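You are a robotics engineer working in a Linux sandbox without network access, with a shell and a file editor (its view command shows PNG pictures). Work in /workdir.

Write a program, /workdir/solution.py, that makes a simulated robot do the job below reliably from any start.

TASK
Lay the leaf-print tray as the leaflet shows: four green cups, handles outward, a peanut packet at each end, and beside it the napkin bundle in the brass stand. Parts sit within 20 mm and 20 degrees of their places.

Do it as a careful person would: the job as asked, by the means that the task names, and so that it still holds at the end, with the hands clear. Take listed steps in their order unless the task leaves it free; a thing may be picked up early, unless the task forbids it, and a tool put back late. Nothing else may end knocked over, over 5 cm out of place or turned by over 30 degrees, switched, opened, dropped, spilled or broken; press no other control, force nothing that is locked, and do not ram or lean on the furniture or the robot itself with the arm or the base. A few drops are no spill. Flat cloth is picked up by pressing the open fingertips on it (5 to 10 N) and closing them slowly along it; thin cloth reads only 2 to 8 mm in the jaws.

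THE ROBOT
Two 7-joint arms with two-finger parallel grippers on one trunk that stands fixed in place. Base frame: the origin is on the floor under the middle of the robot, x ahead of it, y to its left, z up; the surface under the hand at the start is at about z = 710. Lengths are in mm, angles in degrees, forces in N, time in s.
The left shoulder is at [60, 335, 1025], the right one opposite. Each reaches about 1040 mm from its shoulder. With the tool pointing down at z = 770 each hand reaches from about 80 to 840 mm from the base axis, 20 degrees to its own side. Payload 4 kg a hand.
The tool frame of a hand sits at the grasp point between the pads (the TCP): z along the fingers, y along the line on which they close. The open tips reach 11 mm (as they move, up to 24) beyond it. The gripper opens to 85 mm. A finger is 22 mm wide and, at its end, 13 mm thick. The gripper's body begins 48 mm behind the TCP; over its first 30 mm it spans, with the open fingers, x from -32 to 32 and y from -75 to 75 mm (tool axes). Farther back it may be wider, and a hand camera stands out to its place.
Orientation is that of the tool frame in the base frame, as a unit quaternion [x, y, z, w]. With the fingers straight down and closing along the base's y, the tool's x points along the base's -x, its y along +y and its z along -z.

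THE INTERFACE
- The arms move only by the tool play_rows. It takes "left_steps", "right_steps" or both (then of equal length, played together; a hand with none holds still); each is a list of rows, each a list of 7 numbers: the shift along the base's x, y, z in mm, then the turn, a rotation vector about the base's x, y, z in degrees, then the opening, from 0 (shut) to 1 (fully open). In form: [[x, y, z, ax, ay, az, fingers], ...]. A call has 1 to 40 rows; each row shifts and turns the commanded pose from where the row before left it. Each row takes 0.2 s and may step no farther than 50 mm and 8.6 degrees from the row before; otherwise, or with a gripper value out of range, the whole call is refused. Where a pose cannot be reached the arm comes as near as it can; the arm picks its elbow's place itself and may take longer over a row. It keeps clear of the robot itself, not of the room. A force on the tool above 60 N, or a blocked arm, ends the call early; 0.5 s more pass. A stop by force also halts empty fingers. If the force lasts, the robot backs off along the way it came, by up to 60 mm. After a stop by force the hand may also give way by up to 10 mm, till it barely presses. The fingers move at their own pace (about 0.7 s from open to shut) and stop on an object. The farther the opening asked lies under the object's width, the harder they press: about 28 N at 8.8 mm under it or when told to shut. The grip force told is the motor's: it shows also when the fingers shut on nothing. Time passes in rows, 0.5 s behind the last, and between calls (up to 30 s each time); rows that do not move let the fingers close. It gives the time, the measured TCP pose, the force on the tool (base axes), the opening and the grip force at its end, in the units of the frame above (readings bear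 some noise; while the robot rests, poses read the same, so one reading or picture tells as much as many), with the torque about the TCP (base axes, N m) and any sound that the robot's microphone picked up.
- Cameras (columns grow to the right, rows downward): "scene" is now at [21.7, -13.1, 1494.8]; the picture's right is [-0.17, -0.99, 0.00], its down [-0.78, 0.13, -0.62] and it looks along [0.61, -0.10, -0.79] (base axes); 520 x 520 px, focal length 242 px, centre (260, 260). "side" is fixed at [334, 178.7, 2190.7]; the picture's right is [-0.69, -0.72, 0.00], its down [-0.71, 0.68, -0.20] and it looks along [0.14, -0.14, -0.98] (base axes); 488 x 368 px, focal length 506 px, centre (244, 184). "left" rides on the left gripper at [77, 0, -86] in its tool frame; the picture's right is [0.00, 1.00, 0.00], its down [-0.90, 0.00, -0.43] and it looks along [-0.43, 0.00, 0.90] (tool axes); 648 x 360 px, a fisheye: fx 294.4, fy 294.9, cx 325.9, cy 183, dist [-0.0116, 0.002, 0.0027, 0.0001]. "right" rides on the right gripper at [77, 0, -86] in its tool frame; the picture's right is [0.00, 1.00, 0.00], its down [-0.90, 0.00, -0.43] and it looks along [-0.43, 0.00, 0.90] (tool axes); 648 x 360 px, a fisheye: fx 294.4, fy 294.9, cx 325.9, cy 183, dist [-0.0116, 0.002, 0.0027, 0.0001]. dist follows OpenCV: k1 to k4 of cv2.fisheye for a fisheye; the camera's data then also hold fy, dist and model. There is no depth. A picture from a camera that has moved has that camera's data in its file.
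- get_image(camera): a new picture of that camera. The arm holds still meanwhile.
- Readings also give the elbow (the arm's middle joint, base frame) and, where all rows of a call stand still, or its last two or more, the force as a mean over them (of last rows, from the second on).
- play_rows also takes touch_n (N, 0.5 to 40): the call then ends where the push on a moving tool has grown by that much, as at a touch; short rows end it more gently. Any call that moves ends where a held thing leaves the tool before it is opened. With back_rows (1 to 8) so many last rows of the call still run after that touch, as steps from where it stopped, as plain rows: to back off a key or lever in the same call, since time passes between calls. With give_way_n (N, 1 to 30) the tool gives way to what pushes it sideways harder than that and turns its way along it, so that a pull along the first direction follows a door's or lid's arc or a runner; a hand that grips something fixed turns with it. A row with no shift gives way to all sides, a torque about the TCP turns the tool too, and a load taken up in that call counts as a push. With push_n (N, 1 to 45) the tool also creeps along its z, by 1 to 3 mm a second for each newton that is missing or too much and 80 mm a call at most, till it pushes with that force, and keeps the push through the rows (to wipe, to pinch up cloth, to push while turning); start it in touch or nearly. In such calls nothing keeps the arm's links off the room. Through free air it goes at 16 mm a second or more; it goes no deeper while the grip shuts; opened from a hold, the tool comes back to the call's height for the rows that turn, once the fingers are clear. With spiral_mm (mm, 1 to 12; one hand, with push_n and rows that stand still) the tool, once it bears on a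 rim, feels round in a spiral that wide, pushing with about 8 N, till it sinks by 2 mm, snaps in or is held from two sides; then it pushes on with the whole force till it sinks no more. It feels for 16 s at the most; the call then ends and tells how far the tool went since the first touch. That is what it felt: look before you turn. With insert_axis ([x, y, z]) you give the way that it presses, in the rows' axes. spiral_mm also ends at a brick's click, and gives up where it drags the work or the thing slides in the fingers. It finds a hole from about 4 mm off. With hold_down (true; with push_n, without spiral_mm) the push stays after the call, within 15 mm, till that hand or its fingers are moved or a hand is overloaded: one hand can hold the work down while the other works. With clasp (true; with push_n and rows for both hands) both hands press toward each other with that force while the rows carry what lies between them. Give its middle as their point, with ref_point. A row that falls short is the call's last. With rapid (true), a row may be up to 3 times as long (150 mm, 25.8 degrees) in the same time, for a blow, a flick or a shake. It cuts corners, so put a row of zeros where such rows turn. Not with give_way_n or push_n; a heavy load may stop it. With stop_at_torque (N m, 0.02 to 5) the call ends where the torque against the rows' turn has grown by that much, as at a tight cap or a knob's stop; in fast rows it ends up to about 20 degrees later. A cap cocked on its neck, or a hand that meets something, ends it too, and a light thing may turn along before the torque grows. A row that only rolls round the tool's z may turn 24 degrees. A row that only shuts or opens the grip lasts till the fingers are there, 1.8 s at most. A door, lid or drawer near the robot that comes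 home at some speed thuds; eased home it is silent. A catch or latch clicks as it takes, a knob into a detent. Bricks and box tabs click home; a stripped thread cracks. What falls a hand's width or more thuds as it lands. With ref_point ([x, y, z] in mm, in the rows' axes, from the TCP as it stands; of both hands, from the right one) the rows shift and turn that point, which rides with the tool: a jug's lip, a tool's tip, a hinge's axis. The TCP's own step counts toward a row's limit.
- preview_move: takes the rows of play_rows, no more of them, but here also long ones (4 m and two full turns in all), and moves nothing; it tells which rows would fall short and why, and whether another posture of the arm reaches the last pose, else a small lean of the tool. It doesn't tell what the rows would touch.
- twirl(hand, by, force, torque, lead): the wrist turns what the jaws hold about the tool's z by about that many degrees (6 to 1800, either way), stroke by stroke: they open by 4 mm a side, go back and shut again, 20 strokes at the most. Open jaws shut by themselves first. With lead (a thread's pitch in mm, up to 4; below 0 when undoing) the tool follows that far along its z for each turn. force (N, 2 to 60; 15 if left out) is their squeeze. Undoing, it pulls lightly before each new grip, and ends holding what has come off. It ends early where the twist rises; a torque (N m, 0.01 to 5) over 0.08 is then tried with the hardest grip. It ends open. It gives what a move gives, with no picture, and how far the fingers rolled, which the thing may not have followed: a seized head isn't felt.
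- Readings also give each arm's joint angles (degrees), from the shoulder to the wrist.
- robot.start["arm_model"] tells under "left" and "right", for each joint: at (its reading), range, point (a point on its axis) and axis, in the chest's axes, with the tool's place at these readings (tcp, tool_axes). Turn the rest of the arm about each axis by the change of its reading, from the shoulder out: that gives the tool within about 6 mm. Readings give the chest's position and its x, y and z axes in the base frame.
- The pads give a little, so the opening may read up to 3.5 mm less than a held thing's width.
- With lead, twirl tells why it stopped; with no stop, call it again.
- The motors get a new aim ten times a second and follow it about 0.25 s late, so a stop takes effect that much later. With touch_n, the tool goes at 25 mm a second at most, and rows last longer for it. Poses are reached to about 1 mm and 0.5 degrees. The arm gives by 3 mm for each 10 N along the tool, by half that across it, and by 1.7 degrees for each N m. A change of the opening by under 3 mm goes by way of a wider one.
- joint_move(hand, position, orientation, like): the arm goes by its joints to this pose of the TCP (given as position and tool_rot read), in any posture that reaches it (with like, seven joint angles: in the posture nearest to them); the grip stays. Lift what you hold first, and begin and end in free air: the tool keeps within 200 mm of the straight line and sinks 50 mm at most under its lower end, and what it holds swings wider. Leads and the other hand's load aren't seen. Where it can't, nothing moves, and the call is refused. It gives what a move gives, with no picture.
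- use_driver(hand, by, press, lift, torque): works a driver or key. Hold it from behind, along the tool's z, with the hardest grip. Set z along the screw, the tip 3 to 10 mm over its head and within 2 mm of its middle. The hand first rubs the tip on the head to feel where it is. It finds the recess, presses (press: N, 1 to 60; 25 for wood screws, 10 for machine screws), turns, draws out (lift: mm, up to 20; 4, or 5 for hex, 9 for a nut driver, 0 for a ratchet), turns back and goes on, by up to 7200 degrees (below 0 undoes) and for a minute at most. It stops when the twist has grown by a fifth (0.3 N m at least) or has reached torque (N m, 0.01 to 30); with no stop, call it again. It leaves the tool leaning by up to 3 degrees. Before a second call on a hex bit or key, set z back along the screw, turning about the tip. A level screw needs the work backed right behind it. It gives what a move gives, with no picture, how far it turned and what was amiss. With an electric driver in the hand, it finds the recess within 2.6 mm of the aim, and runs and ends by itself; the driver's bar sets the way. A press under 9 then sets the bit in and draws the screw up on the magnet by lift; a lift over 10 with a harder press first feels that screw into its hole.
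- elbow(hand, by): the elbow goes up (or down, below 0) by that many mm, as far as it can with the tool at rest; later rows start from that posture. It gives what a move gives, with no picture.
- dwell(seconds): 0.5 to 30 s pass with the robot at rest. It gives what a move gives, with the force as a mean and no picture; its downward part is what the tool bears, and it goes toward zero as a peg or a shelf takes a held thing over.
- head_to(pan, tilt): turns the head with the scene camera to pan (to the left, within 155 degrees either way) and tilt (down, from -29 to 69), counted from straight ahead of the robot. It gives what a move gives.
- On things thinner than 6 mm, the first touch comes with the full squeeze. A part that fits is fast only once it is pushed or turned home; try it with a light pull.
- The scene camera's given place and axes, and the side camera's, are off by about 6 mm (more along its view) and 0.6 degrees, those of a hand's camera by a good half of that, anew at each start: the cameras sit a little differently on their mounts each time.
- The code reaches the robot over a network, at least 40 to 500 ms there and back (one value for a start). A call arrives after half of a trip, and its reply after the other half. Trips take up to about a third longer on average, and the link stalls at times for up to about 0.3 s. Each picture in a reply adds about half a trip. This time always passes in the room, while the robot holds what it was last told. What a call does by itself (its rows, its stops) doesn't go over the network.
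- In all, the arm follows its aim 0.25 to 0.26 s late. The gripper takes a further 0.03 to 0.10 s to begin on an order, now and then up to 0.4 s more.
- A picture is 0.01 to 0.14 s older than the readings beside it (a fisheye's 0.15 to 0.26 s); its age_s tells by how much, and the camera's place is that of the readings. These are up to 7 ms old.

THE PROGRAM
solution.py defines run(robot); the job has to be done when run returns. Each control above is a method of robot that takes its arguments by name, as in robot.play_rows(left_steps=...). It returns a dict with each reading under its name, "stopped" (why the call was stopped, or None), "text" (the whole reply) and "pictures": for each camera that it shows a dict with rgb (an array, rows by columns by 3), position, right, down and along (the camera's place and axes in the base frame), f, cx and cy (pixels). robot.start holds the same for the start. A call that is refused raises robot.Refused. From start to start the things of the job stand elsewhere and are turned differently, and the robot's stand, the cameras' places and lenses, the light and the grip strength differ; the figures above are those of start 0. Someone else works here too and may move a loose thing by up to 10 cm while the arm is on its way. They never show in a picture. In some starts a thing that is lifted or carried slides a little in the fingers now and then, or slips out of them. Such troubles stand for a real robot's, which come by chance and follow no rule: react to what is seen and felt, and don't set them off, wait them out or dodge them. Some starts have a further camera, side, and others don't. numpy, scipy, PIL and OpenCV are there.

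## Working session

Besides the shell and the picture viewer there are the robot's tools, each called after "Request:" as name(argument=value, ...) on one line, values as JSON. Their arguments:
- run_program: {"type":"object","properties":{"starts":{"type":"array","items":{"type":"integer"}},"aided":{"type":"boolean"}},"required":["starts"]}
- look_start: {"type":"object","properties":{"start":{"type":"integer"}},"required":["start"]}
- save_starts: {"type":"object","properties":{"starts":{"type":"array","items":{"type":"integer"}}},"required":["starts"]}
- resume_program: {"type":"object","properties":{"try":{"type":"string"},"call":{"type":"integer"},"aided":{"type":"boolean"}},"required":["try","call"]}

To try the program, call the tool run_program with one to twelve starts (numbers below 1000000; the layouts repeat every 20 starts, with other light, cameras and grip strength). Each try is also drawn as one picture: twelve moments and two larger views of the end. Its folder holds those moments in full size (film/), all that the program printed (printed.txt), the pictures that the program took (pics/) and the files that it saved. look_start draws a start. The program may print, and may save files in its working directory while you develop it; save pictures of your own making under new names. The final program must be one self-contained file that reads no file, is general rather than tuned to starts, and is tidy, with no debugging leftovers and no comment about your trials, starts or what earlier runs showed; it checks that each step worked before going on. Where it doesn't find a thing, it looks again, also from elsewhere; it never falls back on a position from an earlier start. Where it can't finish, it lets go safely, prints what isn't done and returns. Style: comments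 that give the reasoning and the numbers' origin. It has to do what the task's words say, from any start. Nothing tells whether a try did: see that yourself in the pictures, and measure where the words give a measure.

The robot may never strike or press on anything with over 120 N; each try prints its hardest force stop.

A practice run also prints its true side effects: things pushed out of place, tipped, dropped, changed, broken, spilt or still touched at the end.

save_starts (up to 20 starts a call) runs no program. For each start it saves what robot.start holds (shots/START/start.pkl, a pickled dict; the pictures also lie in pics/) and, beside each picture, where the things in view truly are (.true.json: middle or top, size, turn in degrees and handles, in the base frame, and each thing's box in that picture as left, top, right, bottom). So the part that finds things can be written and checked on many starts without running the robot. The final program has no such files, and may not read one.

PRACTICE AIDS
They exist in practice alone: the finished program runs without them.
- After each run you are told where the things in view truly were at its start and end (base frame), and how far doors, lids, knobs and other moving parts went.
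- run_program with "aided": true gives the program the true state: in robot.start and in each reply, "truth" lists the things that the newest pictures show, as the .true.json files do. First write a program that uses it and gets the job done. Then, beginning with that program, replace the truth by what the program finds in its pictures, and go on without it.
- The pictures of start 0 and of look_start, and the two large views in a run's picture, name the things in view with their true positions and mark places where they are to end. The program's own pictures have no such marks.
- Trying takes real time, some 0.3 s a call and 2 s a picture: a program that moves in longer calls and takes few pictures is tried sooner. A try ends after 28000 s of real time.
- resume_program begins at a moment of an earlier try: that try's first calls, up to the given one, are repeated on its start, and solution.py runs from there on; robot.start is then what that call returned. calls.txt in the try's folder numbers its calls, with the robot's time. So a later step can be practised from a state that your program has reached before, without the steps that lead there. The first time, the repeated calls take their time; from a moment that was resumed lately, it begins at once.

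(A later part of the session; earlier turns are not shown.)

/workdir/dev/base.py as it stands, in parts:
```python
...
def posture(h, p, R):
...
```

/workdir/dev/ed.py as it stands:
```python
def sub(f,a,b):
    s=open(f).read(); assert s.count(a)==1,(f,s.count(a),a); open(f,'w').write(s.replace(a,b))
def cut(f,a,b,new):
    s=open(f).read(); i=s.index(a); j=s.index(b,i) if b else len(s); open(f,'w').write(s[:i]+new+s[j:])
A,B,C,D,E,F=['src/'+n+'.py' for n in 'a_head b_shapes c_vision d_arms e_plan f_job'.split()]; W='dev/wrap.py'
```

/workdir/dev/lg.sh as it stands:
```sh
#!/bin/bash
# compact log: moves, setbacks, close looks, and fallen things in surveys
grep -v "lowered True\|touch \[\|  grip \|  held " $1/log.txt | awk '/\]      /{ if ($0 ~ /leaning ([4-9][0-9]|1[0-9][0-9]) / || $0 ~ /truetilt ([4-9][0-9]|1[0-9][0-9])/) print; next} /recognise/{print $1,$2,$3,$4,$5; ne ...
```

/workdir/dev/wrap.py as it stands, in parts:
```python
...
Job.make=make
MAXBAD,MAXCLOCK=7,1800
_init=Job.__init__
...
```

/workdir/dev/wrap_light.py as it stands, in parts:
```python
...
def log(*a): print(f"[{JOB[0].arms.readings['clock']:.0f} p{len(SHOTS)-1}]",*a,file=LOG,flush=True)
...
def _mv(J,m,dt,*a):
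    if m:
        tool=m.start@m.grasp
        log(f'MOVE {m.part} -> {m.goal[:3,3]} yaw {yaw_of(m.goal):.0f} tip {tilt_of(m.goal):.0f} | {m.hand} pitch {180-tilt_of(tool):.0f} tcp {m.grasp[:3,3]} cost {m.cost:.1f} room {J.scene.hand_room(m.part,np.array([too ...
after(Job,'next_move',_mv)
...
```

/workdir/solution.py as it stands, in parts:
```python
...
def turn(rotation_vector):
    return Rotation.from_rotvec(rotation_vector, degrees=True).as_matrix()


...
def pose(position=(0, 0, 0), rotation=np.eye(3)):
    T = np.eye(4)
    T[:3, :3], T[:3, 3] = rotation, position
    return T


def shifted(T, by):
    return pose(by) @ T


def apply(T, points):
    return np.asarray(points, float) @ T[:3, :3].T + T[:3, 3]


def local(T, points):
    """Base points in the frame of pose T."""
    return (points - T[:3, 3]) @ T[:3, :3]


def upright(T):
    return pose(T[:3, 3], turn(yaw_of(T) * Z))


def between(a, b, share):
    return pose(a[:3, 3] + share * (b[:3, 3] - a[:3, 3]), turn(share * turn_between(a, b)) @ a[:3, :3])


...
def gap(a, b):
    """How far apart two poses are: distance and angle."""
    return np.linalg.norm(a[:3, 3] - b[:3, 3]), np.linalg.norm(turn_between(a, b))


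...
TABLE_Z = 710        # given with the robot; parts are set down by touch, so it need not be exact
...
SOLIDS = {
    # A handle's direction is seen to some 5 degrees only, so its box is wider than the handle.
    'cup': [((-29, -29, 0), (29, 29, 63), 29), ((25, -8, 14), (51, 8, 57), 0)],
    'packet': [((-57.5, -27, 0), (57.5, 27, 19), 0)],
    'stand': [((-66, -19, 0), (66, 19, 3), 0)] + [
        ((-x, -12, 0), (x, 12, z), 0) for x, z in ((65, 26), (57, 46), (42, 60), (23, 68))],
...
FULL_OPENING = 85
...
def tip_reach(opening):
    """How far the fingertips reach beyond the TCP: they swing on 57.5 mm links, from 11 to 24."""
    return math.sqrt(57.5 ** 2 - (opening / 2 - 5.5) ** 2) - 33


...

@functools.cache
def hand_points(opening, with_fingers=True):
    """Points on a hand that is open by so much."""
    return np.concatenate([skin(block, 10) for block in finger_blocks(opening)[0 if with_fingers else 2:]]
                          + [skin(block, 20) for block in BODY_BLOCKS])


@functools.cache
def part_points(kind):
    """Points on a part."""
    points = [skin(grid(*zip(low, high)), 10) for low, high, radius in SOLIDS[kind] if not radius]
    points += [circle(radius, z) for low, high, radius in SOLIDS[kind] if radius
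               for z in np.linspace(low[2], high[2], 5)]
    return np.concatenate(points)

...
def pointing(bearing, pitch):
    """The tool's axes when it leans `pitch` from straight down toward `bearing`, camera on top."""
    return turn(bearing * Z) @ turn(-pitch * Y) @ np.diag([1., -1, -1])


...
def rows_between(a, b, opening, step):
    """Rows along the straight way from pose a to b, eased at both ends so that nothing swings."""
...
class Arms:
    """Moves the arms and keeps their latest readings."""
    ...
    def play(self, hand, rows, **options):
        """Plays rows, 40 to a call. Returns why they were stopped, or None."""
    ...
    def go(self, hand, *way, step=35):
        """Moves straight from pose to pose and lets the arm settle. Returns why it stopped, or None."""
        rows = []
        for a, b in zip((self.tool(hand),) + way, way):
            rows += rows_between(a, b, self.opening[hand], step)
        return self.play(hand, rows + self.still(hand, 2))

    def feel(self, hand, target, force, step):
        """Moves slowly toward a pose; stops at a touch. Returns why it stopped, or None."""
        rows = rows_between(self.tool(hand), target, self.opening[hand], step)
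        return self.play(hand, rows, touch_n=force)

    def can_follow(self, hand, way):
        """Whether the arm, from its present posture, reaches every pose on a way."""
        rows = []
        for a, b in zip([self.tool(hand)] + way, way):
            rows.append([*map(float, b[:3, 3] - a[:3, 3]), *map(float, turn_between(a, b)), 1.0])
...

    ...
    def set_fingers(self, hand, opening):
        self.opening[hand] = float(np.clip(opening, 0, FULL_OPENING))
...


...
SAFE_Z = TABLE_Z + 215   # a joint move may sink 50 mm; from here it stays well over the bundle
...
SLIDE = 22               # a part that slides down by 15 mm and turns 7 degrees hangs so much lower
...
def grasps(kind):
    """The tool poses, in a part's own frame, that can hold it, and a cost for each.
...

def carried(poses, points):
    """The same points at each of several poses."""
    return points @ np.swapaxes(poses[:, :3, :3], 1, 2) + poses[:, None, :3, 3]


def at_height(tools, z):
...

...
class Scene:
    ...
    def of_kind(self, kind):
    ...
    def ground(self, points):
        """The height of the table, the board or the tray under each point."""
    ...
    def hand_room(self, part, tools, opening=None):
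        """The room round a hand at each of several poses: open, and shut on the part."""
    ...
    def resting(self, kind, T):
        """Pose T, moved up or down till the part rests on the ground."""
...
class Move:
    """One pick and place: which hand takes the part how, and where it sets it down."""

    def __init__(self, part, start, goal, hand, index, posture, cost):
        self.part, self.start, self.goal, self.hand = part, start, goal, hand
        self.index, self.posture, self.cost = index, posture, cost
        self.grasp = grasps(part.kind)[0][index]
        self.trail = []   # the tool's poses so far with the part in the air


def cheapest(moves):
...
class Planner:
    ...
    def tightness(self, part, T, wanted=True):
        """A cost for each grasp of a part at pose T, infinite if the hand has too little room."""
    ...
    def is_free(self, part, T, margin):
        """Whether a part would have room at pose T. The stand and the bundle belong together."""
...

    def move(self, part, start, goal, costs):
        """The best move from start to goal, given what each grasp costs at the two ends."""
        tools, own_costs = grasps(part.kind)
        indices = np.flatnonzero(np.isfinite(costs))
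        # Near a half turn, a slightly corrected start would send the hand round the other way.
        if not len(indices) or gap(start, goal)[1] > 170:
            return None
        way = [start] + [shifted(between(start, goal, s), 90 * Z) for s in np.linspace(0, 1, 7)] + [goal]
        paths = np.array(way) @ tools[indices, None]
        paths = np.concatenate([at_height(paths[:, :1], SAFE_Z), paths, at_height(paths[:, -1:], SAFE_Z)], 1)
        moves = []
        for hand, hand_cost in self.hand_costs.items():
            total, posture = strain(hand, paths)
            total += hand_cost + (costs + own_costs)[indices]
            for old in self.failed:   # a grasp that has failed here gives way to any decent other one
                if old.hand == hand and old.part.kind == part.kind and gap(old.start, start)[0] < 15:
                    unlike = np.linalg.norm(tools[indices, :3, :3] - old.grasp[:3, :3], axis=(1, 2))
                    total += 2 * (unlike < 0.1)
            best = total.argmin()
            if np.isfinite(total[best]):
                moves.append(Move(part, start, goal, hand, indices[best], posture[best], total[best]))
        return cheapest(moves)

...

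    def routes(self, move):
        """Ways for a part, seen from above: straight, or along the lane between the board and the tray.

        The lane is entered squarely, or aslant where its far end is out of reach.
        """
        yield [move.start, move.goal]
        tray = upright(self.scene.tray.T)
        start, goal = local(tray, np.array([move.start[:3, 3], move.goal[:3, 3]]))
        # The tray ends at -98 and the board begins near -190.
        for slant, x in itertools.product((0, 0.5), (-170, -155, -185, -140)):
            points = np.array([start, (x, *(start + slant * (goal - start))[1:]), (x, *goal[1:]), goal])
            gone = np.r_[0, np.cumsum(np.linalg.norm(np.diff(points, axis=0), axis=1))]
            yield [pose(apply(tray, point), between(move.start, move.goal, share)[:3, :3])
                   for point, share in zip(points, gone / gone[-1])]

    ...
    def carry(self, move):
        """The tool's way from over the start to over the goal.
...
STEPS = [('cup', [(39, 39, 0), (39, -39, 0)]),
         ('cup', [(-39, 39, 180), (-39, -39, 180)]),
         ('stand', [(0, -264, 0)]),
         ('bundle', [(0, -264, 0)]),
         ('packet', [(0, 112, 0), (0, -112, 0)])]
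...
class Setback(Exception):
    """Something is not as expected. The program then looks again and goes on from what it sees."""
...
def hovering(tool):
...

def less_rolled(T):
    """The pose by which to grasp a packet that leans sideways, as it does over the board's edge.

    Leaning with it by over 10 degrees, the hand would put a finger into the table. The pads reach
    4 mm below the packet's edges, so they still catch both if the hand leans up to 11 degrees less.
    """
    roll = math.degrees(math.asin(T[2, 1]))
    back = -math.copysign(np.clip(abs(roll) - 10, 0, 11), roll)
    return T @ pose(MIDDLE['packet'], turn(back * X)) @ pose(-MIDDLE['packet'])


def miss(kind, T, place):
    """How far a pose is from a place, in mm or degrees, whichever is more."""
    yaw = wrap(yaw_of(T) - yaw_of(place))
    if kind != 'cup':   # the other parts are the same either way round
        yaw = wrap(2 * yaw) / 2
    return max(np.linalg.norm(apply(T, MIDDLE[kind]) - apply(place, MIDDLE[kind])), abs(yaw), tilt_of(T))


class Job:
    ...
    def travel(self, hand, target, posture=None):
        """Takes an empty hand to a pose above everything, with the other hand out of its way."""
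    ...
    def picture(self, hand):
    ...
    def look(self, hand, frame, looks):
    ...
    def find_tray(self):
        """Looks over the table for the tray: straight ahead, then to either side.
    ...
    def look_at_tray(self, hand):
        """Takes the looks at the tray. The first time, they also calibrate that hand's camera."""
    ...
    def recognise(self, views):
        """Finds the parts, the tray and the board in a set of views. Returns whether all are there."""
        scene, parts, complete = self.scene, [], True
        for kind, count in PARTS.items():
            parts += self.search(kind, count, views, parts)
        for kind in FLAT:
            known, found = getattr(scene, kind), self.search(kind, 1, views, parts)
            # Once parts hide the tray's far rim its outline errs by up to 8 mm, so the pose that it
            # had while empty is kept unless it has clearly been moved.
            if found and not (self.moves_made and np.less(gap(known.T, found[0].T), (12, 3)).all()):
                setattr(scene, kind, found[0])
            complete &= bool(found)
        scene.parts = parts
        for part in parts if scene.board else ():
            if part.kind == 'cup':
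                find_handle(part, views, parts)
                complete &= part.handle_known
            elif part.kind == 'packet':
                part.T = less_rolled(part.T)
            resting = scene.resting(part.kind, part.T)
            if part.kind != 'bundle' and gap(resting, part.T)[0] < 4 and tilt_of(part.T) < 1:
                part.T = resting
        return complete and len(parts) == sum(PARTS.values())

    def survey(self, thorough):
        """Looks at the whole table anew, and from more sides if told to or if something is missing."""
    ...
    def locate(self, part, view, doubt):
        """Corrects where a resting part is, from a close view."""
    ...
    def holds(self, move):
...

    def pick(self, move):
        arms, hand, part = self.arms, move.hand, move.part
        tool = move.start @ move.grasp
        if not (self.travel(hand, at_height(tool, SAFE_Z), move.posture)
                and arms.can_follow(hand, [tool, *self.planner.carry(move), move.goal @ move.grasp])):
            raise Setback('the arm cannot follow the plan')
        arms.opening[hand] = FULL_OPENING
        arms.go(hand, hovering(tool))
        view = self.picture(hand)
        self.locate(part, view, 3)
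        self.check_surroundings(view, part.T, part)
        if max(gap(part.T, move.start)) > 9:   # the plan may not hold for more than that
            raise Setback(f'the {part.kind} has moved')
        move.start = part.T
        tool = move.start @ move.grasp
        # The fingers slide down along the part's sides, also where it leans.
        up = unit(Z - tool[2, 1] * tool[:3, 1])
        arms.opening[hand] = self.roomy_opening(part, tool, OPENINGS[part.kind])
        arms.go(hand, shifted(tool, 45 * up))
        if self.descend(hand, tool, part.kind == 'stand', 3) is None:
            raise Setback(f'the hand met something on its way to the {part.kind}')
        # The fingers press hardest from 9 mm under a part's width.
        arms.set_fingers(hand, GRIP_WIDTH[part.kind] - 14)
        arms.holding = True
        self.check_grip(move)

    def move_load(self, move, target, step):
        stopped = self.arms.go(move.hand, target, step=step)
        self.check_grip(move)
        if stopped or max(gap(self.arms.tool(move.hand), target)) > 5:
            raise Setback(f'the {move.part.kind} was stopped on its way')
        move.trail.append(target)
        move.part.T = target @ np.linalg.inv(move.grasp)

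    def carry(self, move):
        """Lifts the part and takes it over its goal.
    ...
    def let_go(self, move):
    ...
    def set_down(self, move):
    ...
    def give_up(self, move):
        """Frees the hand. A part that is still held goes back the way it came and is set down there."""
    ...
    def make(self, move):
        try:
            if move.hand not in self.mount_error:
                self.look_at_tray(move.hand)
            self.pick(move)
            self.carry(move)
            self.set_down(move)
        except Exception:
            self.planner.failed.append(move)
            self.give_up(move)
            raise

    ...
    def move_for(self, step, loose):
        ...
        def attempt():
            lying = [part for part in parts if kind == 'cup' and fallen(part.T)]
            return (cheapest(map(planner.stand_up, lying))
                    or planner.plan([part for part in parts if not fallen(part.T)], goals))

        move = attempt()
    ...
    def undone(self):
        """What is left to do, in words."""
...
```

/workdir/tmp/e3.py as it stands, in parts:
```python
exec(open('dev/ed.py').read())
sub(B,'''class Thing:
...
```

View /workdir/tmp/p5011.png

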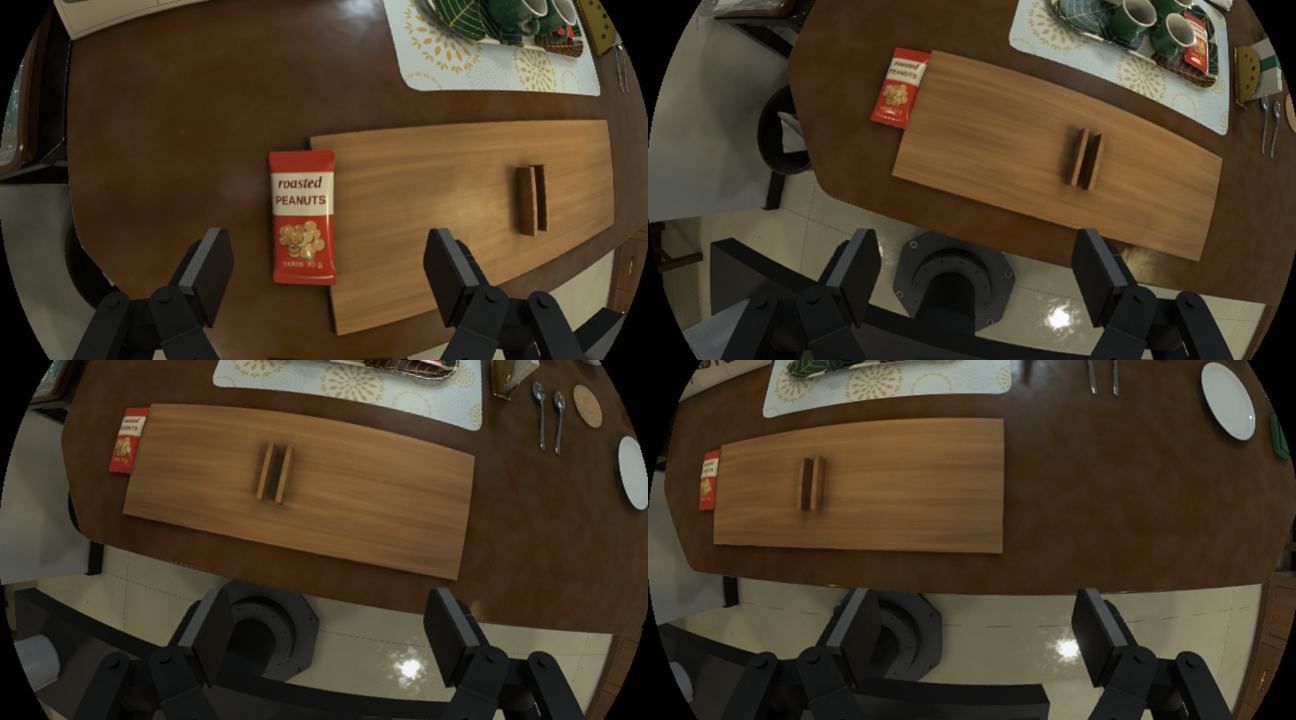

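```bash
cd /workdir && cp -r src tmp/src_029 && cat > tmp/e4.py <<'EOF'
exec(open('dev/ed.py').read())
sub(E,'''def carried(poses, points):''','''@functools.cache
def presses(kind):
    """The tool poses, in a part's own frame, with the shut fingertips on its top, and a cost for each."""
    top, tools, costs = SOLIDS[kind][0][1][2] * Z, [], []
    for bearing, pitch in itertools.product(range(0, 360, 45), (0, 15, 30, 45)):
        axes = pointing(bearing, pitch)
        tools.append(pose(top + 11 * np.sign(pitch) * axes[:, 0] - tip_reach(0) * axes[:, 2], axes))
        costs.append((pitch / 60) ** 2)
    return np.array(tools), np.array(costs)


def carried(poses, points):''')
sub(E,'''    """One pick and place: which hand takes the part how, and where it sets it down."""

    def __init__(self, part, start, goal, hand, index, posture, cost):
        self.part, self.start, self.goal, self.hand = part, start, goal, hand
        self.index, self.posture, self.cost = index, posture, cost
        self.grasp = grasps(part.kind)[0][index]
        self.trail = []   # the tool's poses so far with the part in the air
''','''    """One pick and place, or one slide: which hand takes the part how, and where it leaves it."""

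    def __init__(self, part, start, goal, hand, grasp, posture, cost):
        self.part, self.start, self.goal, self.hand = part, start, goal, hand
        self.grasp, self.posture, self.cost = grasp, posture, cost
        self.slides = False
        self.trail = []   # the tool's poses so far with the part in the air
''')
sub(E,'''    def move(self, part, start, goal, costs):
        """The best move from start to goal, given what each grasp costs at the two ends."""
        tools, own_costs = grasps(part.kind)
''','''    def move(self, part, start, goal, costs, holds=grasps):
        """The best move from start to goal, given what each hold costs at the two ends."""
        tools, own_costs = holds(part.kind)
''')
sub(E,"Move(part, start, goal, hand, indices[best], posture[best], total[best])","Move(part, start, goal, hand, tools[indices[best]], posture[best], total[best])")
sub(E,'''    def routes(self, move):''','''    def slide(self, packet):
        """The best move that slides a packet to where it is easy to grasp, if it is not there now.

        The pads have to get under its seams, 9.5 mm up. Beside the 8 mm board one of them cannot,
        and where the packet leans sideways off the board's edge the lower one barely does.
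        """
        def pick(T):
            return self.move(packet, T, T, self.tightness(packet, T))

        scene, tools, moves = self.scene, presses('packet')[0], []
        tries = sum(old.slides and gap(old.start, packet.T)[0] < 15 for old in self.failed)
        leans = abs(packet.T[2, 1]) > math.sin(math.radians(6))
        # Higher up it lies on another part, which the push could upset.
        if tries > 1 or packet.T[2, 3] > TABLE_Z + 18 or not leans and pick(packet.T):
            return None
        for length, bearing in itertools.product((30, 50), range(0, 360, 30)):
            goal = shifted(packet.T, turn(bearing * Z) @ X * length)
            end = scene.resting('packet', upright(goal))
            # It goes to level ground, not uphill, and not toward the table's edge close behind the board.
            if (np.ptp(scene.ground(apply(end, part_points('packet')))) < 2 and end[2, 3] < goal[2, 3] + 2
                    and local(scene.board.T, end[:3, 3])[0] > -70 and self.is_free(packet, end, 3)
                    and self.is_free(packet, between(packet.T, end, 0.5), 0)):
                room = np.min([scene.room(carried(T @ tools, hand_points(0)), [packet])
                               for T in (packet.T, end)], 0)
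                move, then = self.move(packet, packet.T, goal, np.where(room > 5, 0, np.inf), presses), pick(end)
                if move and then:
                    move.slides, move.cost = True, move.cost + then.cost + length / 100
                    moves.append(move)
        return cheapest(moves)

    def routes(self, move):''')
cut(F,'def less_rolled(T):','def miss(kind','')
sub(F,'''            elif part.kind == 'packet':
                part.T = less_rolled(part.T)
''','')
sub(F,'''    def pick(self, move):
        arms, hand, part = self.arms, move.hand, move.part
        tool = move.start @ move.grasp
        if not (self.travel(hand, at_height(tool, SAFE_Z), move.posture)
                and arms.can_follow(hand, [tool, *self.planner.carry(move), move.goal @ move.grasp])):
''','''    def approach(self, move, way):
        """Takes the hand over the part for a close look. Returns the pose in which to take hold of it."""
        arms, hand, part = self.arms, move.hand, move.part
        tool = move.start @ move.grasp
        if not (self.travel(hand, at_height(tool, SAFE_Z), move.posture)
                and arms.can_follow(hand, [tool, *way, move.goal @ move.grasp])):
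''')
sub(F,'''        move.start = part.T
        tool = move.start @ move.grasp
        # The fingers slide''','''        move.start = part.T
        return move.start @ move.grasp

    def slide(self, move):
        """Draws a part along under the shut fingertips, whose pads cling better than the table does."""
        arms, hand, part = self.arms, move.hand, move.part
        tool = self.approach(move, [])
        arms.set_fingers(hand, 0)
        arms.go(hand, shifted(tool, 30 * Z))
        # As in setting down, the last stretch goes at 6 mm/s.
        if arms.feel(hand, shifted(tool, 7 * Z), 3, 4) or not arms.feel(hand, shifted(tool, -8 * Z), 2.5, 1.2):
            raise Setback(f'the {part.kind} is not as high as it looked')
        arms.play(hand, rows_between(tool, move.goal @ move.grasp, 0, 3), push_n=4)
        arms.go(hand, hovering(arms.tool(hand)), step=12)
        arms.set_fingers(hand, FULL_OPENING)
        part.T = self.scene.resting(part.kind, upright(move.goal))
        self.locate(part, self.picture(hand), 8)

    def pick(self, move):
        arms, hand, part = self.arms, move.hand, move.part
        tool = self.approach(move, self.planner.carry(move))
        # The fingers slide''')
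sub(F,'''            self.pick(move)
            self.carry(move)
            self.set_down(move)
''','''            for action in [self.slide] if move.slides else [self.pick, self.carry, self.set_down]:
                action(move)
''')
sub(F,'''            return (cheapest(map(planner.stand_up, lying))
''','''            return (cheapest(map(planner.stand_up, lying))
                    or kind == 'packet' and cheapest(map(planner.slide, parts))
''')
EOF
python3 tmp/e4.py && cat src/*.py > solution.py && awk 'length>110{print FILENAME": "FNR": "$0}' solution.py; cat dev/x4.py
```

```text
solution.py: 1120:                 move, then = self.move(packet, packet.T, goal, np.where(room > 5, 0, np.inf), presses), pick(end)
solution.py: 1489:         if arms.feel(hand, shifted(tool, 7 * Z), 3, 4) or not arms.feel(hand, shifted(tool, -8 * Z), 2.5, 1.2):

# ---- experiment: lays cups on their sides first, then does the cups' step
MAXBAD=9
_lay=Job.lay_tray
def lay(J):
    J.scene.tray=J.find_tray(); J.survey(False)
    rng=np.random.default_rng(int(J.scene.board.T[0,3]*10))
    for c in J.scene.of_kind('cup')[:2]:
        for _ in range(200):
            p=apply(J.scene.tray.T,(rng.uniform(-330,20),rng.uniform(-250,50),0))
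            T=J.scene.resting('cup',pose(p,turn(rng.uniform(-180,180)*Z)@turn(88*X)@turn(rng.choice([-30,210])*Z))@pose(-MIDDLE['cup']))
            if not J.planner.is_free(c,T,20): continue
            m=J.planner.move(c,c.T,T,J.planner.tightness(c,c.T)+J.planner.tightness(c,T))
            if m and m.hand=='right': break
        _mv(J,m,0)
        try: J.make(m)
        except Setback as e: print('sabotage',e)
    J.scene.parts=[]; log('SABOTAGE DONE')
    del STEPS[2:]
    _lay(J)
Job.lay_tray=lay
```

```bash
cd /workdir && cat > tmp/e5.py <<'EOF'
exec(open('dev/ed.py').read())
sub(E,'''                move, then = self.move(packet, packet.T, goal, np.where(room > 5, 0, np.inf), presses), pick(end)
                if move and then:
''','''                move = self.move(packet, packet.T, goal, np.where(room > 5, 0, np.inf), presses)
                then = move and pick(end)
                if then:
''')
sub(F,'''        # As in setting down, the last stretch goes at 6 mm/s.
        if arms.feel(hand, shifted(tool, 7 * Z), 3, 4) or not arms.feel(hand, shifted(tool, -8 * Z), 2.5, 1.2):
''','''        early = arms.feel(hand, shifted(tool, 7 * Z), 3, 4)   # then slowly, as in setting down
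        if early or not arms.feel(hand, shifted(tool, -8 * Z), 2.5, 1.2):
''')
sub(W,"""room {J.scene.hand_room(m.part,np.array([tool,m.goal@m.grasp]))} {dt:.0f}s')""","""room {J.scene.hand_room(m.part,np.array([tool,m.goal@m.grasp]))} {dt:.0f}s'+(' SLIDE' if m.slides else ''))""")
EOF
python3 tmp/e5.py; sed -e 's/^MAXBAD,MAXCLOCK=7,1800/MAXBAD,MAXCLOCK=99,99999/' -e "/pickle.dump(dict(shots/d" dev/wrap.py > dev/wrap_light.py
cat > dev/x6.py <<'EOF'

# ---- experiment: puts packets in awkward places, then does the packets' step
MAXBAD,MAXCLOCK=12,2200
_lay=Job.lay_tray; _play=Arms.play
def play(A,h,rows,**o):
    r=_play(A,h,rows,**o)
    if 'push_n' in o: log('   pushed',A.tool(h)[:3,3],np.array(A.readings[h+'_force']),r)
    return r
Arms.play=play
def lay(J):
    del STEPS[:-1]
    J.scene.tray=J.find_tray(); J.survey(False); sc=J.scene
    rng=np.random.default_rng(int(time.time()*1000)%2**31); u=rng.uniform
    def case(k,other):
        B,T=upright(sc.board.T),upright(sc.tray.T); flip=rng.choice([0,180])
        if k=='endlean': return B@pose((u(-30,40),265+u(8,20),0),turn((flip+u(-10,10))*Z))
        if k=='endflat': return B@pose((u(-30,40),265+29,0),turn(flip*Z))
        if k=='sidelean': return B@pose((95+u(8,20),u(50,200),0),turn((flip+90+u(-10,10))*Z))
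        if k=='sideflat': return B@pose((95+29,u(50,200),0),turn((flip+90)*Z))
        if k=='pair': return upright(other.T)@pose((u(-15,15),rng.choice([-58,58]),0),turn(flip*Z))
        if k=='rim': return T@pose((u(-85,-60),u(-100,100),0),turn((flip+90+u(-10,10))*Z))
        if k=='bytray': return T@pose((-122,u(-100,100),0),turn((flip+90)*Z))
    kinds=list(rng.permutation(['endlean','endflat','sidelean','sideflat','pair','rim','bytray']))
    for rnd in range(3):
        for c in sc.of_kind('packet'):
            k=kinds.pop() if kinds else 'endlean'; m=None; other=[p for p in sc.of_kind('packet') if p is not c]
            for _ in range(25):
                T0=sc.resting('packet',case(k,other[0] if other else c))
                if not J.planner.is_free(c,T0,1): continue
                for lift in (0,6,12,20):
                    T=shifted(T0,lift*Z); m=J.planner.move(c,c.T,T,J.planner.tightness(c,c.T)+J.planner.tightness(c,T))
                    if m: break
                if m: break
            log('CASE',k,bool(m))
            if not m: continue
            _mv(J,m,0)
            try:
                if m.hand not in J.mount_error: J.look_at_tray(m.hand)
                J.pick(m); J.carry(m); J.arms.go(m.hand,m.goal@m.grasp,step=8); J.let_go(m)
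            except Setback as e: print('sabotage',e); J.give_up(m)
        log('SABOTAGE DONE'); J.moves_made=[]; J.stubborn=set()
        _lay(J); print(rnd,J.undone())
Job.lay_tray=lay
EOF
cat src/*.py dev/wrap_light.py dev/x6.py > solution.py; cat src/*.py | awk 'length>110{print FNR": "$0}'; python3 -c "import solution"; rm -f log.txt
```

```text
(no output)
```

Request:
run_program(starts=[11,14,3], aided=true)

```text
start 11: the program ran to its end; ended at 1236 s after 569 calls; force stops 0; side effects: none; picture: runs/030_start11/film.png
truly, at the start (base frame, mm): green cup middle [563.0, -202.0, 750.0], turned -68.0 degrees; green cup middle [536.0, -395.0, 748.0], turned 15.0 degrees; green cup middle [374.0, -206.0, 749.0], turned 38.0 degrees; green cup middle [356.0, -362.0, 744.0], turned 170.0 degrees; peanut packet middle [486.0, 137.0, 728.0], turned -109.0 degrees; peanut packet middle [475.0, 23.0, 728.0], turned -92.0 degrees; brass napkin stand middle [475.0, -47.0, 752.0], turned 0.0 degrees; napkin bundle middle [475.0, -105.0, 770.0], turned 0.0 degrees; snack board middle [475.0, -120.0, 727.0], turned -90.0 degrees; leaflet middle [814.0, 227.0, 830.0], turned -89.0 degrees; teaspoon middle [700.0, -525.0, 717.0], turned 5.0 degrees; teaspoon middle [705.0, -575.0, 717.0], turned -4.0 degrees; placemat middle [757.0, -175.0, 710.0]; leaf-print serving tray middle [762.0, -172.0, 719.0], turned -89.0 degrees
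truly, at the end (base frame, mm): green cup middle [563.0, -202.0, 750.0], turned -68.0 degrees; green cup middle [536.0, -395.0, 748.0], turned 15.0 degrees; green cup middle [374.0, -206.0, 749.0], turned 38.0 degrees; green cup middle [356.0, -362.0, 744.0], turned 170.0 degrees; peanut packet middle [778.0, -86.0, 724.0], turned -89.0 degrees; peanut packet middle [731.0, -267.0, 724.0], turned 0.0 degrees; brass napkin stand middle [475.0, -47.0, 752.0], turned 0.0 degrees; napkin bundle middle [475.0, -105.0, 770.0], turned 0.0 degrees; snack board middle [475.0, -120.0, 727.0], turned -90.0 degrees; paper napkin middle [677.0, 611.0, 742.0]; paper napkin middle [682.0, 602.0, 743.0]; paper napkin middle [681.0, 614.0, 743.0]; zip bag middle [690.0, 613.0, 739.0]; snack packet middle [712.0, 527.0, 743.0], turned 89.0 degrees; napkin holder middle [672.0, 654.0, 727.0], turned 39.0 degrees; snack packet middle [712.0, 526.0, 724.0], turned 90.0 degrees
sabotage no hold of the packet
0 []
Looking again: the tray is not where it was
Looking again: the tray is not where it was
1 []
Looking again: the tray is not where it was
Looking again: the tray is not where it was
Looking again: the hand met something on its way to the packet
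Looking again: the hand met something on its way to the packet
Looking again: no hold of the packet
Looking again: no hold of the packet
Looking again: no hold of the packet
Looking again: no hold of the packet
Looking again: the hand met something on its way to the packet
Looking again: the hand met something on its way to the packet
dev stop
clock 1236.1 pics 137

start 14: the program ran to its end; ended at 1248 s after 474 calls; force stops 0; side effects: none; picture: runs/030_start14/film.png
truly, at the start (base frame, mm): green cup middle [680.0, -129.0, 748.0], turned 135.0 degrees; green cup middle [668.0, -333.0, 750.0], turned -46.0 degrees; green cup middle [508.0, -131.0, 750.0], turned -132.0 degrees; green cup middle [487.0, -289.0, 750.0], turned -93.0 degrees; peanut packet middle [662.0, 211.0, 723.0], turned -80.0 degrees; peanut packet middle [645.0, 83.0, 728.0], turned -93.0 degrees; brass napkin stand middle [575.0, 3.0, 752.0], turned 0.0 degrees; napkin bundle middle [575.0, -55.0, 770.0], turned 0.0 degrees; snack board middle [575.0, -70.0, 727.0], turned -90.0 degrees
truly, at the end (base frame, mm): green cup middle [680.0, -129.0, 748.0], turned 135.0 degrees; green cup middle [668.0, -333.0, 750.0], turned -46.0 degrees; green cup middle [507.0, -131.0, 750.0], turned -131.0 degrees; green cup middle [487.0, -290.0, 750.0], turned -93.0 degrees; peanut packet middle [805.0, -149.0, 724.0], turned 3.0 degrees; peanut packet middle [869.0, -237.0, 724.0], turned -88.0 degrees; brass napkin stand middle [574.0, 3.0, 752.0], turned 0.0 degrees; napkin bundle middle [574.0, -55.0, 770.0], turned 0.0 degrees
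sabotage no hold of the packet
Looking again: no hold of the packet
Looking again: no hold of the packet
Looking again: no hold of the packet
0 []
1 ['1 of 2 packet(s) not in place']
2 ['1 of 2 packet(s) not in place']
Not done: 1 of 2 packet(s) not in place
clock 1247.4 pics 120

start 3: the program ran to its end; ended at 1134 s after 503 calls; force stops 0; side effects: none; picture: runs/030_start3/film.png
truly, at the start (base frame, mm): green cup middle [626.0, -181.0, 750.0], turned 33.0 degrees; green cup middle [573.0, -406.0, 744.0], turned -119.0 degrees; green cup middle [458.0, -222.0, 750.0], turned 178.0 degrees; green cup middle [453.0, -355.0, 750.0], turned -138.0 degrees; peanut packet middle [525.0, 107.0, 728.0], turned -87.0 degrees; peanut packet middle [525.0, 23.0, 728.0], turned -92.0 degrees; brass napkin stand middle [525.0, -47.0, 752.0], turned 0.0 degrees; napkin bundle middle [525.0, -105.0, 770.0], turned 0.0 degrees; snack board middle [525.0, -120.0, 727.0], turned -90.0 degrees; teaspoon middle [750.0, -525.0, 717.0], turned 5.0 degrees; placemat middle [807.0, -175.0, 710.0]; leaf-print serving tray middle [812.0, -172.0, 719.0], turned -89.0 degrees; teaspoon middle [755.0, -575.0, 717.0], turned -4.0 degrees
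truly, at the end (base frame, mm): green cup middle [626.0, -181.0, 750.0], turned 33.0 degrees; green cup middle [573.0, -406.0, 744.0], turned -119.0 degrees; green cup middle [458.0, -222.0, 750.0], turned 178.0 degrees; green cup middle [453.0, -355.0, 750.0], turned -138.0 degrees; peanut packet middle [760.0, -261.0, 724.0], turned -178.0 degrees; peanut packet middle [814.0, -82.0, 724.0], turned -89.0 degrees; brass napkin stand middle [525.0, -47.0, 752.0], turned 0.0 degrees; napkin bundle middle [525.0, -105.0, 770.0], turned 0.0 degrees
0 []
Looking again: the tray is not where it was
Looking again: the tray is not where it was
1 []
Looking again: no hold of the packet
2 ['1 of 2 packet(s) not in place']
Not done: 1 of 2 packet(s) not in place
clock 1134.3 pics 117
```

```bash
cd /workdir && ls runs | tail -20 && wc -l src/*.py && W=170 bash dev/lg.sh runs/030_start11 | head -250
```

```text
028_start4015
028_start4016
028_start4017
028_start4018
028_start4019
029_start5000
029_start5001
029_start5002
029_start5004
029_start5005
029_start5006
029_start5007
029_start5010
029_start5011
029_start5013
029_start5016
029_start5017
030_start11
030_start14
030_start3
  100 src/a_head.py
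  169 src/b_shapes.py
  393 src/c_vision.py
  143 src/d_arms.py
  401 src/e_plan.py
  503 src/f_job.py
 1709 total
[53 p7] recognise True 3s
[53 p7] CASE sideflat True
[53 p7] MOVE packet at (483, 136, 718) t -20 l 0 -> [597. -52.4 714. ] yaw 90 tip 0 | right pitch 0 cost 2.3 room [22. 6.] 0s
[64 p8] close packet at (483, 136, 718) t -20 l 0 q0.64 err [-3.3 -0.6 -0.5] yaw -1 truetilt 0
[71 p8] failed pick q0.55
[73 p8] CASE endlean False
[73 p8] SABOTAGE DONE
[107 p14] recognise True 2s
[107 p14] MOVE packet at (488, 142, 718) t -12 l 0 -> [ 763. -285.9 714. ] yaw 1 tip 0 | right pitch 12 cost 1.0 room [22. 16.1] 2s
[118 p15] close packet at (488, 142, 718) t -12 l 0 q0.65 err [-3.1 -0.9 -0.5] yaw -1 truetilt 0
[149 p17] close packet at (763, -286, 714) t 1 l 0 q0.70 err [-3. 0.1 -0.5] yaw -1 truetilt 0
[149 p17] MOVE packet at (472, 22, 718) t -2 l 0 -> [757.3 -58. 728. ] yaw 1 tip 15 | right pitch 58 cost 4.1 room [ 5.1 10.2] 1s
[162 p18] close packet at (472, 22, 718) t -2 l 0 q0.58 err [-2.9 -0.6 -0.5] yaw -0 truetilt 0
[192 p20] close packet at (758, -62, 714) t -1 l 0 q0.64 err [-1.9 -0.6 -0.5] yaw 0 truetilt 0
[223 p25] recognise True 1s
[223 p25] CASE pair True
[223 p25] MOVE packet at (763, -286, 714) t 1 l 0 -> [ 746.2 -119.5 734. ] yaw -1 tip 0 | right pitch 12 cost 2.0 room [16.1 6.5] 0s
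[232 p26] close packet at (763, -286, 714) t 1 l 0 q0.70 err [-3. 0.1 -0.5] yaw -1 truetilt 0
[255 p27] CASE sidelean False
[255 p27] SABOTAGE DONE
[305 p33] recognise True 2s
[305 p33] MOVE packet at (740, -120, 715) t -1 l 0 -> [ 739.9 -150.3 714.8] yaw -1 tip 0 | right pitch 15 cost 0.4 room [ 4.5 18.2] 1s SLIDE
[314 p34] close packet at (740, -120, 715) t -1 l 0 q0.65 err [-3.1 -0.3 0.3] yaw -0 truetilt 0
[326 p34] pushed [ 745.3 -149.6 759.6] [-0.5 0.1 4.1] None
[331 p35] close packet at (740, -150, 715) t -1 l 0 q0.71 err [-3.1 -0.3 0.5] yaw -0 truetilt 0
[331 p35] MOVE packet at (740, -150, 715) t -1 l 0 -> [ 763.2 -285.8 714. ] yaw 1 tip 0 | right pitch 12 cost 1.0 room [16.9 16.1] 1s
[338 p36] close packet at (740, -150, 715) t -1 l 0 q0.70 err [-3.1 -0.3 0.5] yaw -0 truetilt 0
[338 p36] failed check_surroundings q0.44
[338 p36] failed pick q0.44
[338 p36] SETBACK the tray is not where it was
[365 p41] recognise True 1s
[365 p41] MOVE packet at (740, -150, 716) t -1 l 0 -> [ 754.9 -176.2 715.6] yaw -1 tip 0 | right pitch 15 cost 0.5 room [11.6 29.5] 1s SLIDE
[374 p42] close packet at (740, -150, 716) t -1 l 0 q0.68 err [-3.1 -0.3 1.1] yaw -0 truetilt 0
[386 p42] pushed [ 760.2 -173.5 759.5] [-0.5 -0.3 5.5] None
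[391 p43] close packet at (755, -176, 714) t -1 l 0 q0.67 err [-4.1 -0.2 -0.5] yaw -0 truetilt 0
[391 p43] MOVE packet at (755, -176, 714) t -1 l 0 -> [ 767. -301.2 714. ] yaw 2 tip 0 | right pitch 12 cost 1.0 room [22. 16.1] 1s
[400 p44] close packet at (755, -176, 714) t -1 l 0 q0.69 err [-4.1 -0.2 -0.5] yaw -0 truetilt 0
[400 p44] failed check_surroundings q0.18
[400 p44] failed pick q0.18
[400 p44] SETBACK the tray is not where it was
[429 p49] recognise True 2s
[429 p49] MOVE packet at (755, -176, 714) t -1 l 0 -> [ 778.4 -318. 714. ] yaw 3 tip 0 | right pitch 24 cost 1.2 room [10.5 15.5] 1s
[437 p50] close packet at (755, -176, 714) t -1 l 0 q0.69 err [-4.1 -0.2 -0.3] yaw -0 truetilt 0
[464 p52] close packet at (778, -318, 714) t 3 l 0 q0.72 err [-6.6 0. -0.5] yaw -0 truetilt 0
[492 p57] recognise True 2s
[492 p57] CASE endflat True
[492 p57] MOVE packet at (782, -319, 714) t 3 l 0 -> [471.5 173.4 714. ] yaw -0 tip 0 | right pitch 12 cost 2.2 room [13.5 6. ] 0s
[502 p58] close packet at (782, -319, 714) t 3 l 0 q0.70 err [-3. -1. -0.4] yaw -0 truetilt 0
[533 p59] CASE rim True
[533 p59] MOVE packet at (768, -94, 714) t -0 l 0 -> [ 702.9 -266.7 728. ] yaw 93 tip 0 | right pitch 24 cost 0.4 room [ 9.9 33.2] 0s
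[540 p60] close packet at (768, -94, 714) t -0 l 0 q0.69 err [-2.9 -0.7 -0.5] yaw -0 truetilt 0
[565 p61] SABOTAGE DONE
[601 p67] recognise True 2s
[601 p67] MOVE packet at (470, 172, 712) t -1 l 0 -> [484.7 198.2 711.7] yaw -1 tip 0 | right pitch 15 cost 0.5 room [65.9 97.9] 2s SLIDE
[612 p68] close packet at (470, 172, 712) t -1 l 0 q0.69 err [-3.3 -0.8 1.2] yaw -0 truetilt 0
[624 p68] pushed [488.8 202.1 755.1] [-0.1 0.3 2.3] None
[629 p69] close packet at (481, 195, 710) t -0 l 0 q0.71 err [-2.6 -0.4 -0.5] yaw -0 truetilt 0
[629 p69] MOVE packet at (713, -267, 717) t 91 l 0 -> [ 742.9 -267.2 717.5] yaw 91 tip 0 | right pitch 15 cost 1.2 room [92.6 99. ] 1s SLIDE
[638 p70] close packet at (713, -267, 717) t 91 l 0 q0.74 err [-2.1 -2.2 2. ] yaw 1 truetilt 4
[650 p70] pushed [ 748. -266.8 758.9] [-0.3 -0.5 0.2] None
[655 p71] close packet at (723, -267, 714) t 93 l 0 q0.79 err [-2.2 -1.8 -0.5] yaw -0 truetilt 0
[655 p71] MOVE packet at (723, -267, 714) t 93 l 0 -> [ 737.8 -240.8 714. ] yaw 93 tip 0 | right pitch 15 cost 1.5 room [90.8 90.8] 1s SLIDE
[662 p72] close packet at (723, -267, 714) t 93 l 0 q0.77 err [-2.2 -1.8 -0.5] yaw -0 truetilt 0
[674 p72] pushed [ 742.3 -239.4 759.3] [-0.3 -0.2 0.9] None
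[680 p73] close packet at (734, -266, 714) t 93 l 0 q0.75 err [-1.7 -2. -0.5] yaw -1 truetilt 0
[680 p73] MOVE packet at (481, 195, 710) t -0 l 0 -> [767.7 -89.6 714. ] yaw 3 tip 0 | right pitch 24 cost 1.1 room [22. 15.5] 2s
[690 p74] close packet at (481, 195, 710) t -0 l 0 q0.71 err [-2.6 -0.4 -0.5] yaw -0 truetilt 0
[718 p76] close packet at (768, -90, 714) t 3 l 0 q0.66 err [-3.3 -0.6 -0.5] yaw 1 truetilt 0
[718 p76] MOVE packet at (734, -266, 714) t 93 l 0 -> [ 778.4 -317.4 714. ] yaw 3 tip 0 | right pitch 12 cost 1.7 room [ 9.7 16.1] 1s
[731 p77] close packet at (734, -266, 714) t 93 l 0 q0.71 err [-1.7 -3. -0.5] yaw 0 truetilt 0
[731 p77] failed check_surroundings q0.57
[731 p77] failed pick q0.57
[731 p77] SETBACK the tray is not where it was
[762 p82] recognise True 2s
[762 p82] MOVE packet at (734, -266, 714) t 93 l 0 -> [ 778.4 -317.4 714. ] yaw 3 tip 0 | right pitch 24 cost 1.8 room [ 9.9 15.5] 1s
[772 p83] close packet at (734, -266, 714) t 93 l 0 q0.73 err [-1.7 -3. -0.3] yaw 0 truetilt 0
[772 p83] failed check_surroundings q0.53
[772 p83] failed pick q0.53
[772 p83] SETBACK the tray is not where it was
[804 p88] recognise True 2s
[804 p88] MOVE packet at (734, -266, 714) t 93 l 0 -> [ 778.4 -317.4 714. ] yaw 3 tip 0 | right pitch 0 cost 2.3 room [10.9 14. ] 1s
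[814 p89] close packet at (734, -266, 714) t 93 l 0 q0.71 err [-1.7 -3. -0.3] yaw 0 truetilt 0
[820 p89] failed pick q0.57
[820 p89] SETBACK the hand met something on its way to the packet
[852 p94] recognise True 2s
[852 p94] MOVE packet at (732, -266, 714) t 92 l 0 -> [ 778.4 -317.4 714. ] yaw 3 tip 0 | right pitch 33 cost 4.5 room [ 3.3 14.8] 1s
[862 p95] close packet at (732, -266, 714) t 92 l 0 q0.74 err [-1.9 -2.4 -0.5] yaw -0 truetilt 0
[868 p95] failed pick q0.53
[868 p95] SETBACK the hand met something on its way to the packet
[900 p100] recognise True 2s
[900 p100] MOVE packet at (731, -268, 715) t 86 l 0 -> [ 778.4 -317.4 714. ] yaw 3 tip 0 | right pitch 58 cost 2.5 room [11.3 12. ] 1s
[914 p101] close packet at (731, -268, 715) t 86 l 0 q0.73 err [-2.2 -2.1 0.6] yaw 0 truetilt 0
[920 p101] stop play_rows row 3 (right hand): the held thing left the tool [ 732.2 -244.1 745.3] [-1.2 -0.3 1. ]
[921 p101] failed pick q0.54
[923 p101] SETBACK no hold of the packet
[960 p106] recognise True 2s
[960 p106] MOVE packet at (732, -270, 719) t 77 l 0 -> [ 778.4 -317.4 714. ] yaw 3 tip 0 | right pitch 50 cost 2.1 room [21.3 13. ] 1s
[973 p107] close packet at (732, -270, 719) t 77 l 0 q0.70 err [-2.4 -1.4 4.4] yaw 0 truetilt 0
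[980 p107] failed pick q0.52
[982 p107] SETBACK no hold of the packet
[1018 p112] recognise True 2s
[1018 p112] MOVE packet at (729, -268, 720) t 79 l 0 -> [ 778.4 -317.4 714. ] yaw 3 tip 0 | right pitch 42 cost 2.7 room [40.9 14. ] 1s
[1027 p113] close packet at (729, -268, 720) t 79 l 0 q0.69 err [-2.6 -2.4 5. ] yaw 1 truetilt 0
[1034 p113] failed pick q0.53
[1036 p113] SETBACK no hold of the packet
[1068 p118] recognise True 2s
[1068 p118] MOVE packet at (728, -270, 719) t 82 l 0 -> [ 778.4 -317.4 714. ] yaw 3 tip 0 | right pitch 12 cost 3.0 room [12.3 16.1] 1s
[1078 p119] close packet at (728, -270, 719) t 82 l 0 q0.68 err [-1.6 -2.2 4.1] yaw -0 truetilt 0
[1085 p119] failed pick q0.56
[1087 p119] SETBACK no hold of the packet
[1119 p124] recognise True 2s
[1119 p124] MOVE packet at (730, -269, 714) t 90 l 0 -> [518. 74.5 719.4] yaw 120 tip 0 | right pitch 15 cost 7.8 room [ 2.1 27.5] 10s
[1140 p125] close packet at (730, -269, 714) t 90 l 0 q0.67 err [-2.5 -1.8 -0.1] yaw 0 truetilt 0
[1146 p125] failed pick q0.29
[1146 p125] SETBACK the hand met something on its way to the packet
[1178 p130] recognise True 2s
[1178 p130] MOVE packet at (730, -269, 714) t 90 l 0 -> [443. 74.5 719.4] yaw 140 tip 0 | right pitch 12 cost 8.4 room [ 2.4 27.5] 8s
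[1197 p131] close packet at (730, -269, 714) t 90 l 0 q0.71 err [-1.5 -1.8 -0.1] yaw 0 truetilt 0
[1203 p131] failed pick q0.44
[1203 p131] SETBACK the hand met something on its way to the packet
[1236 p136] recognise True 2s
[1236 p136] MOVE packet at (730, -269, 714) t 90 l 0 -> [ 473.1 -285.5 719.4] yaw 0 tip 0 | right pitch 15 cost 8.7 room [ 2.3 15.6] 8s
```

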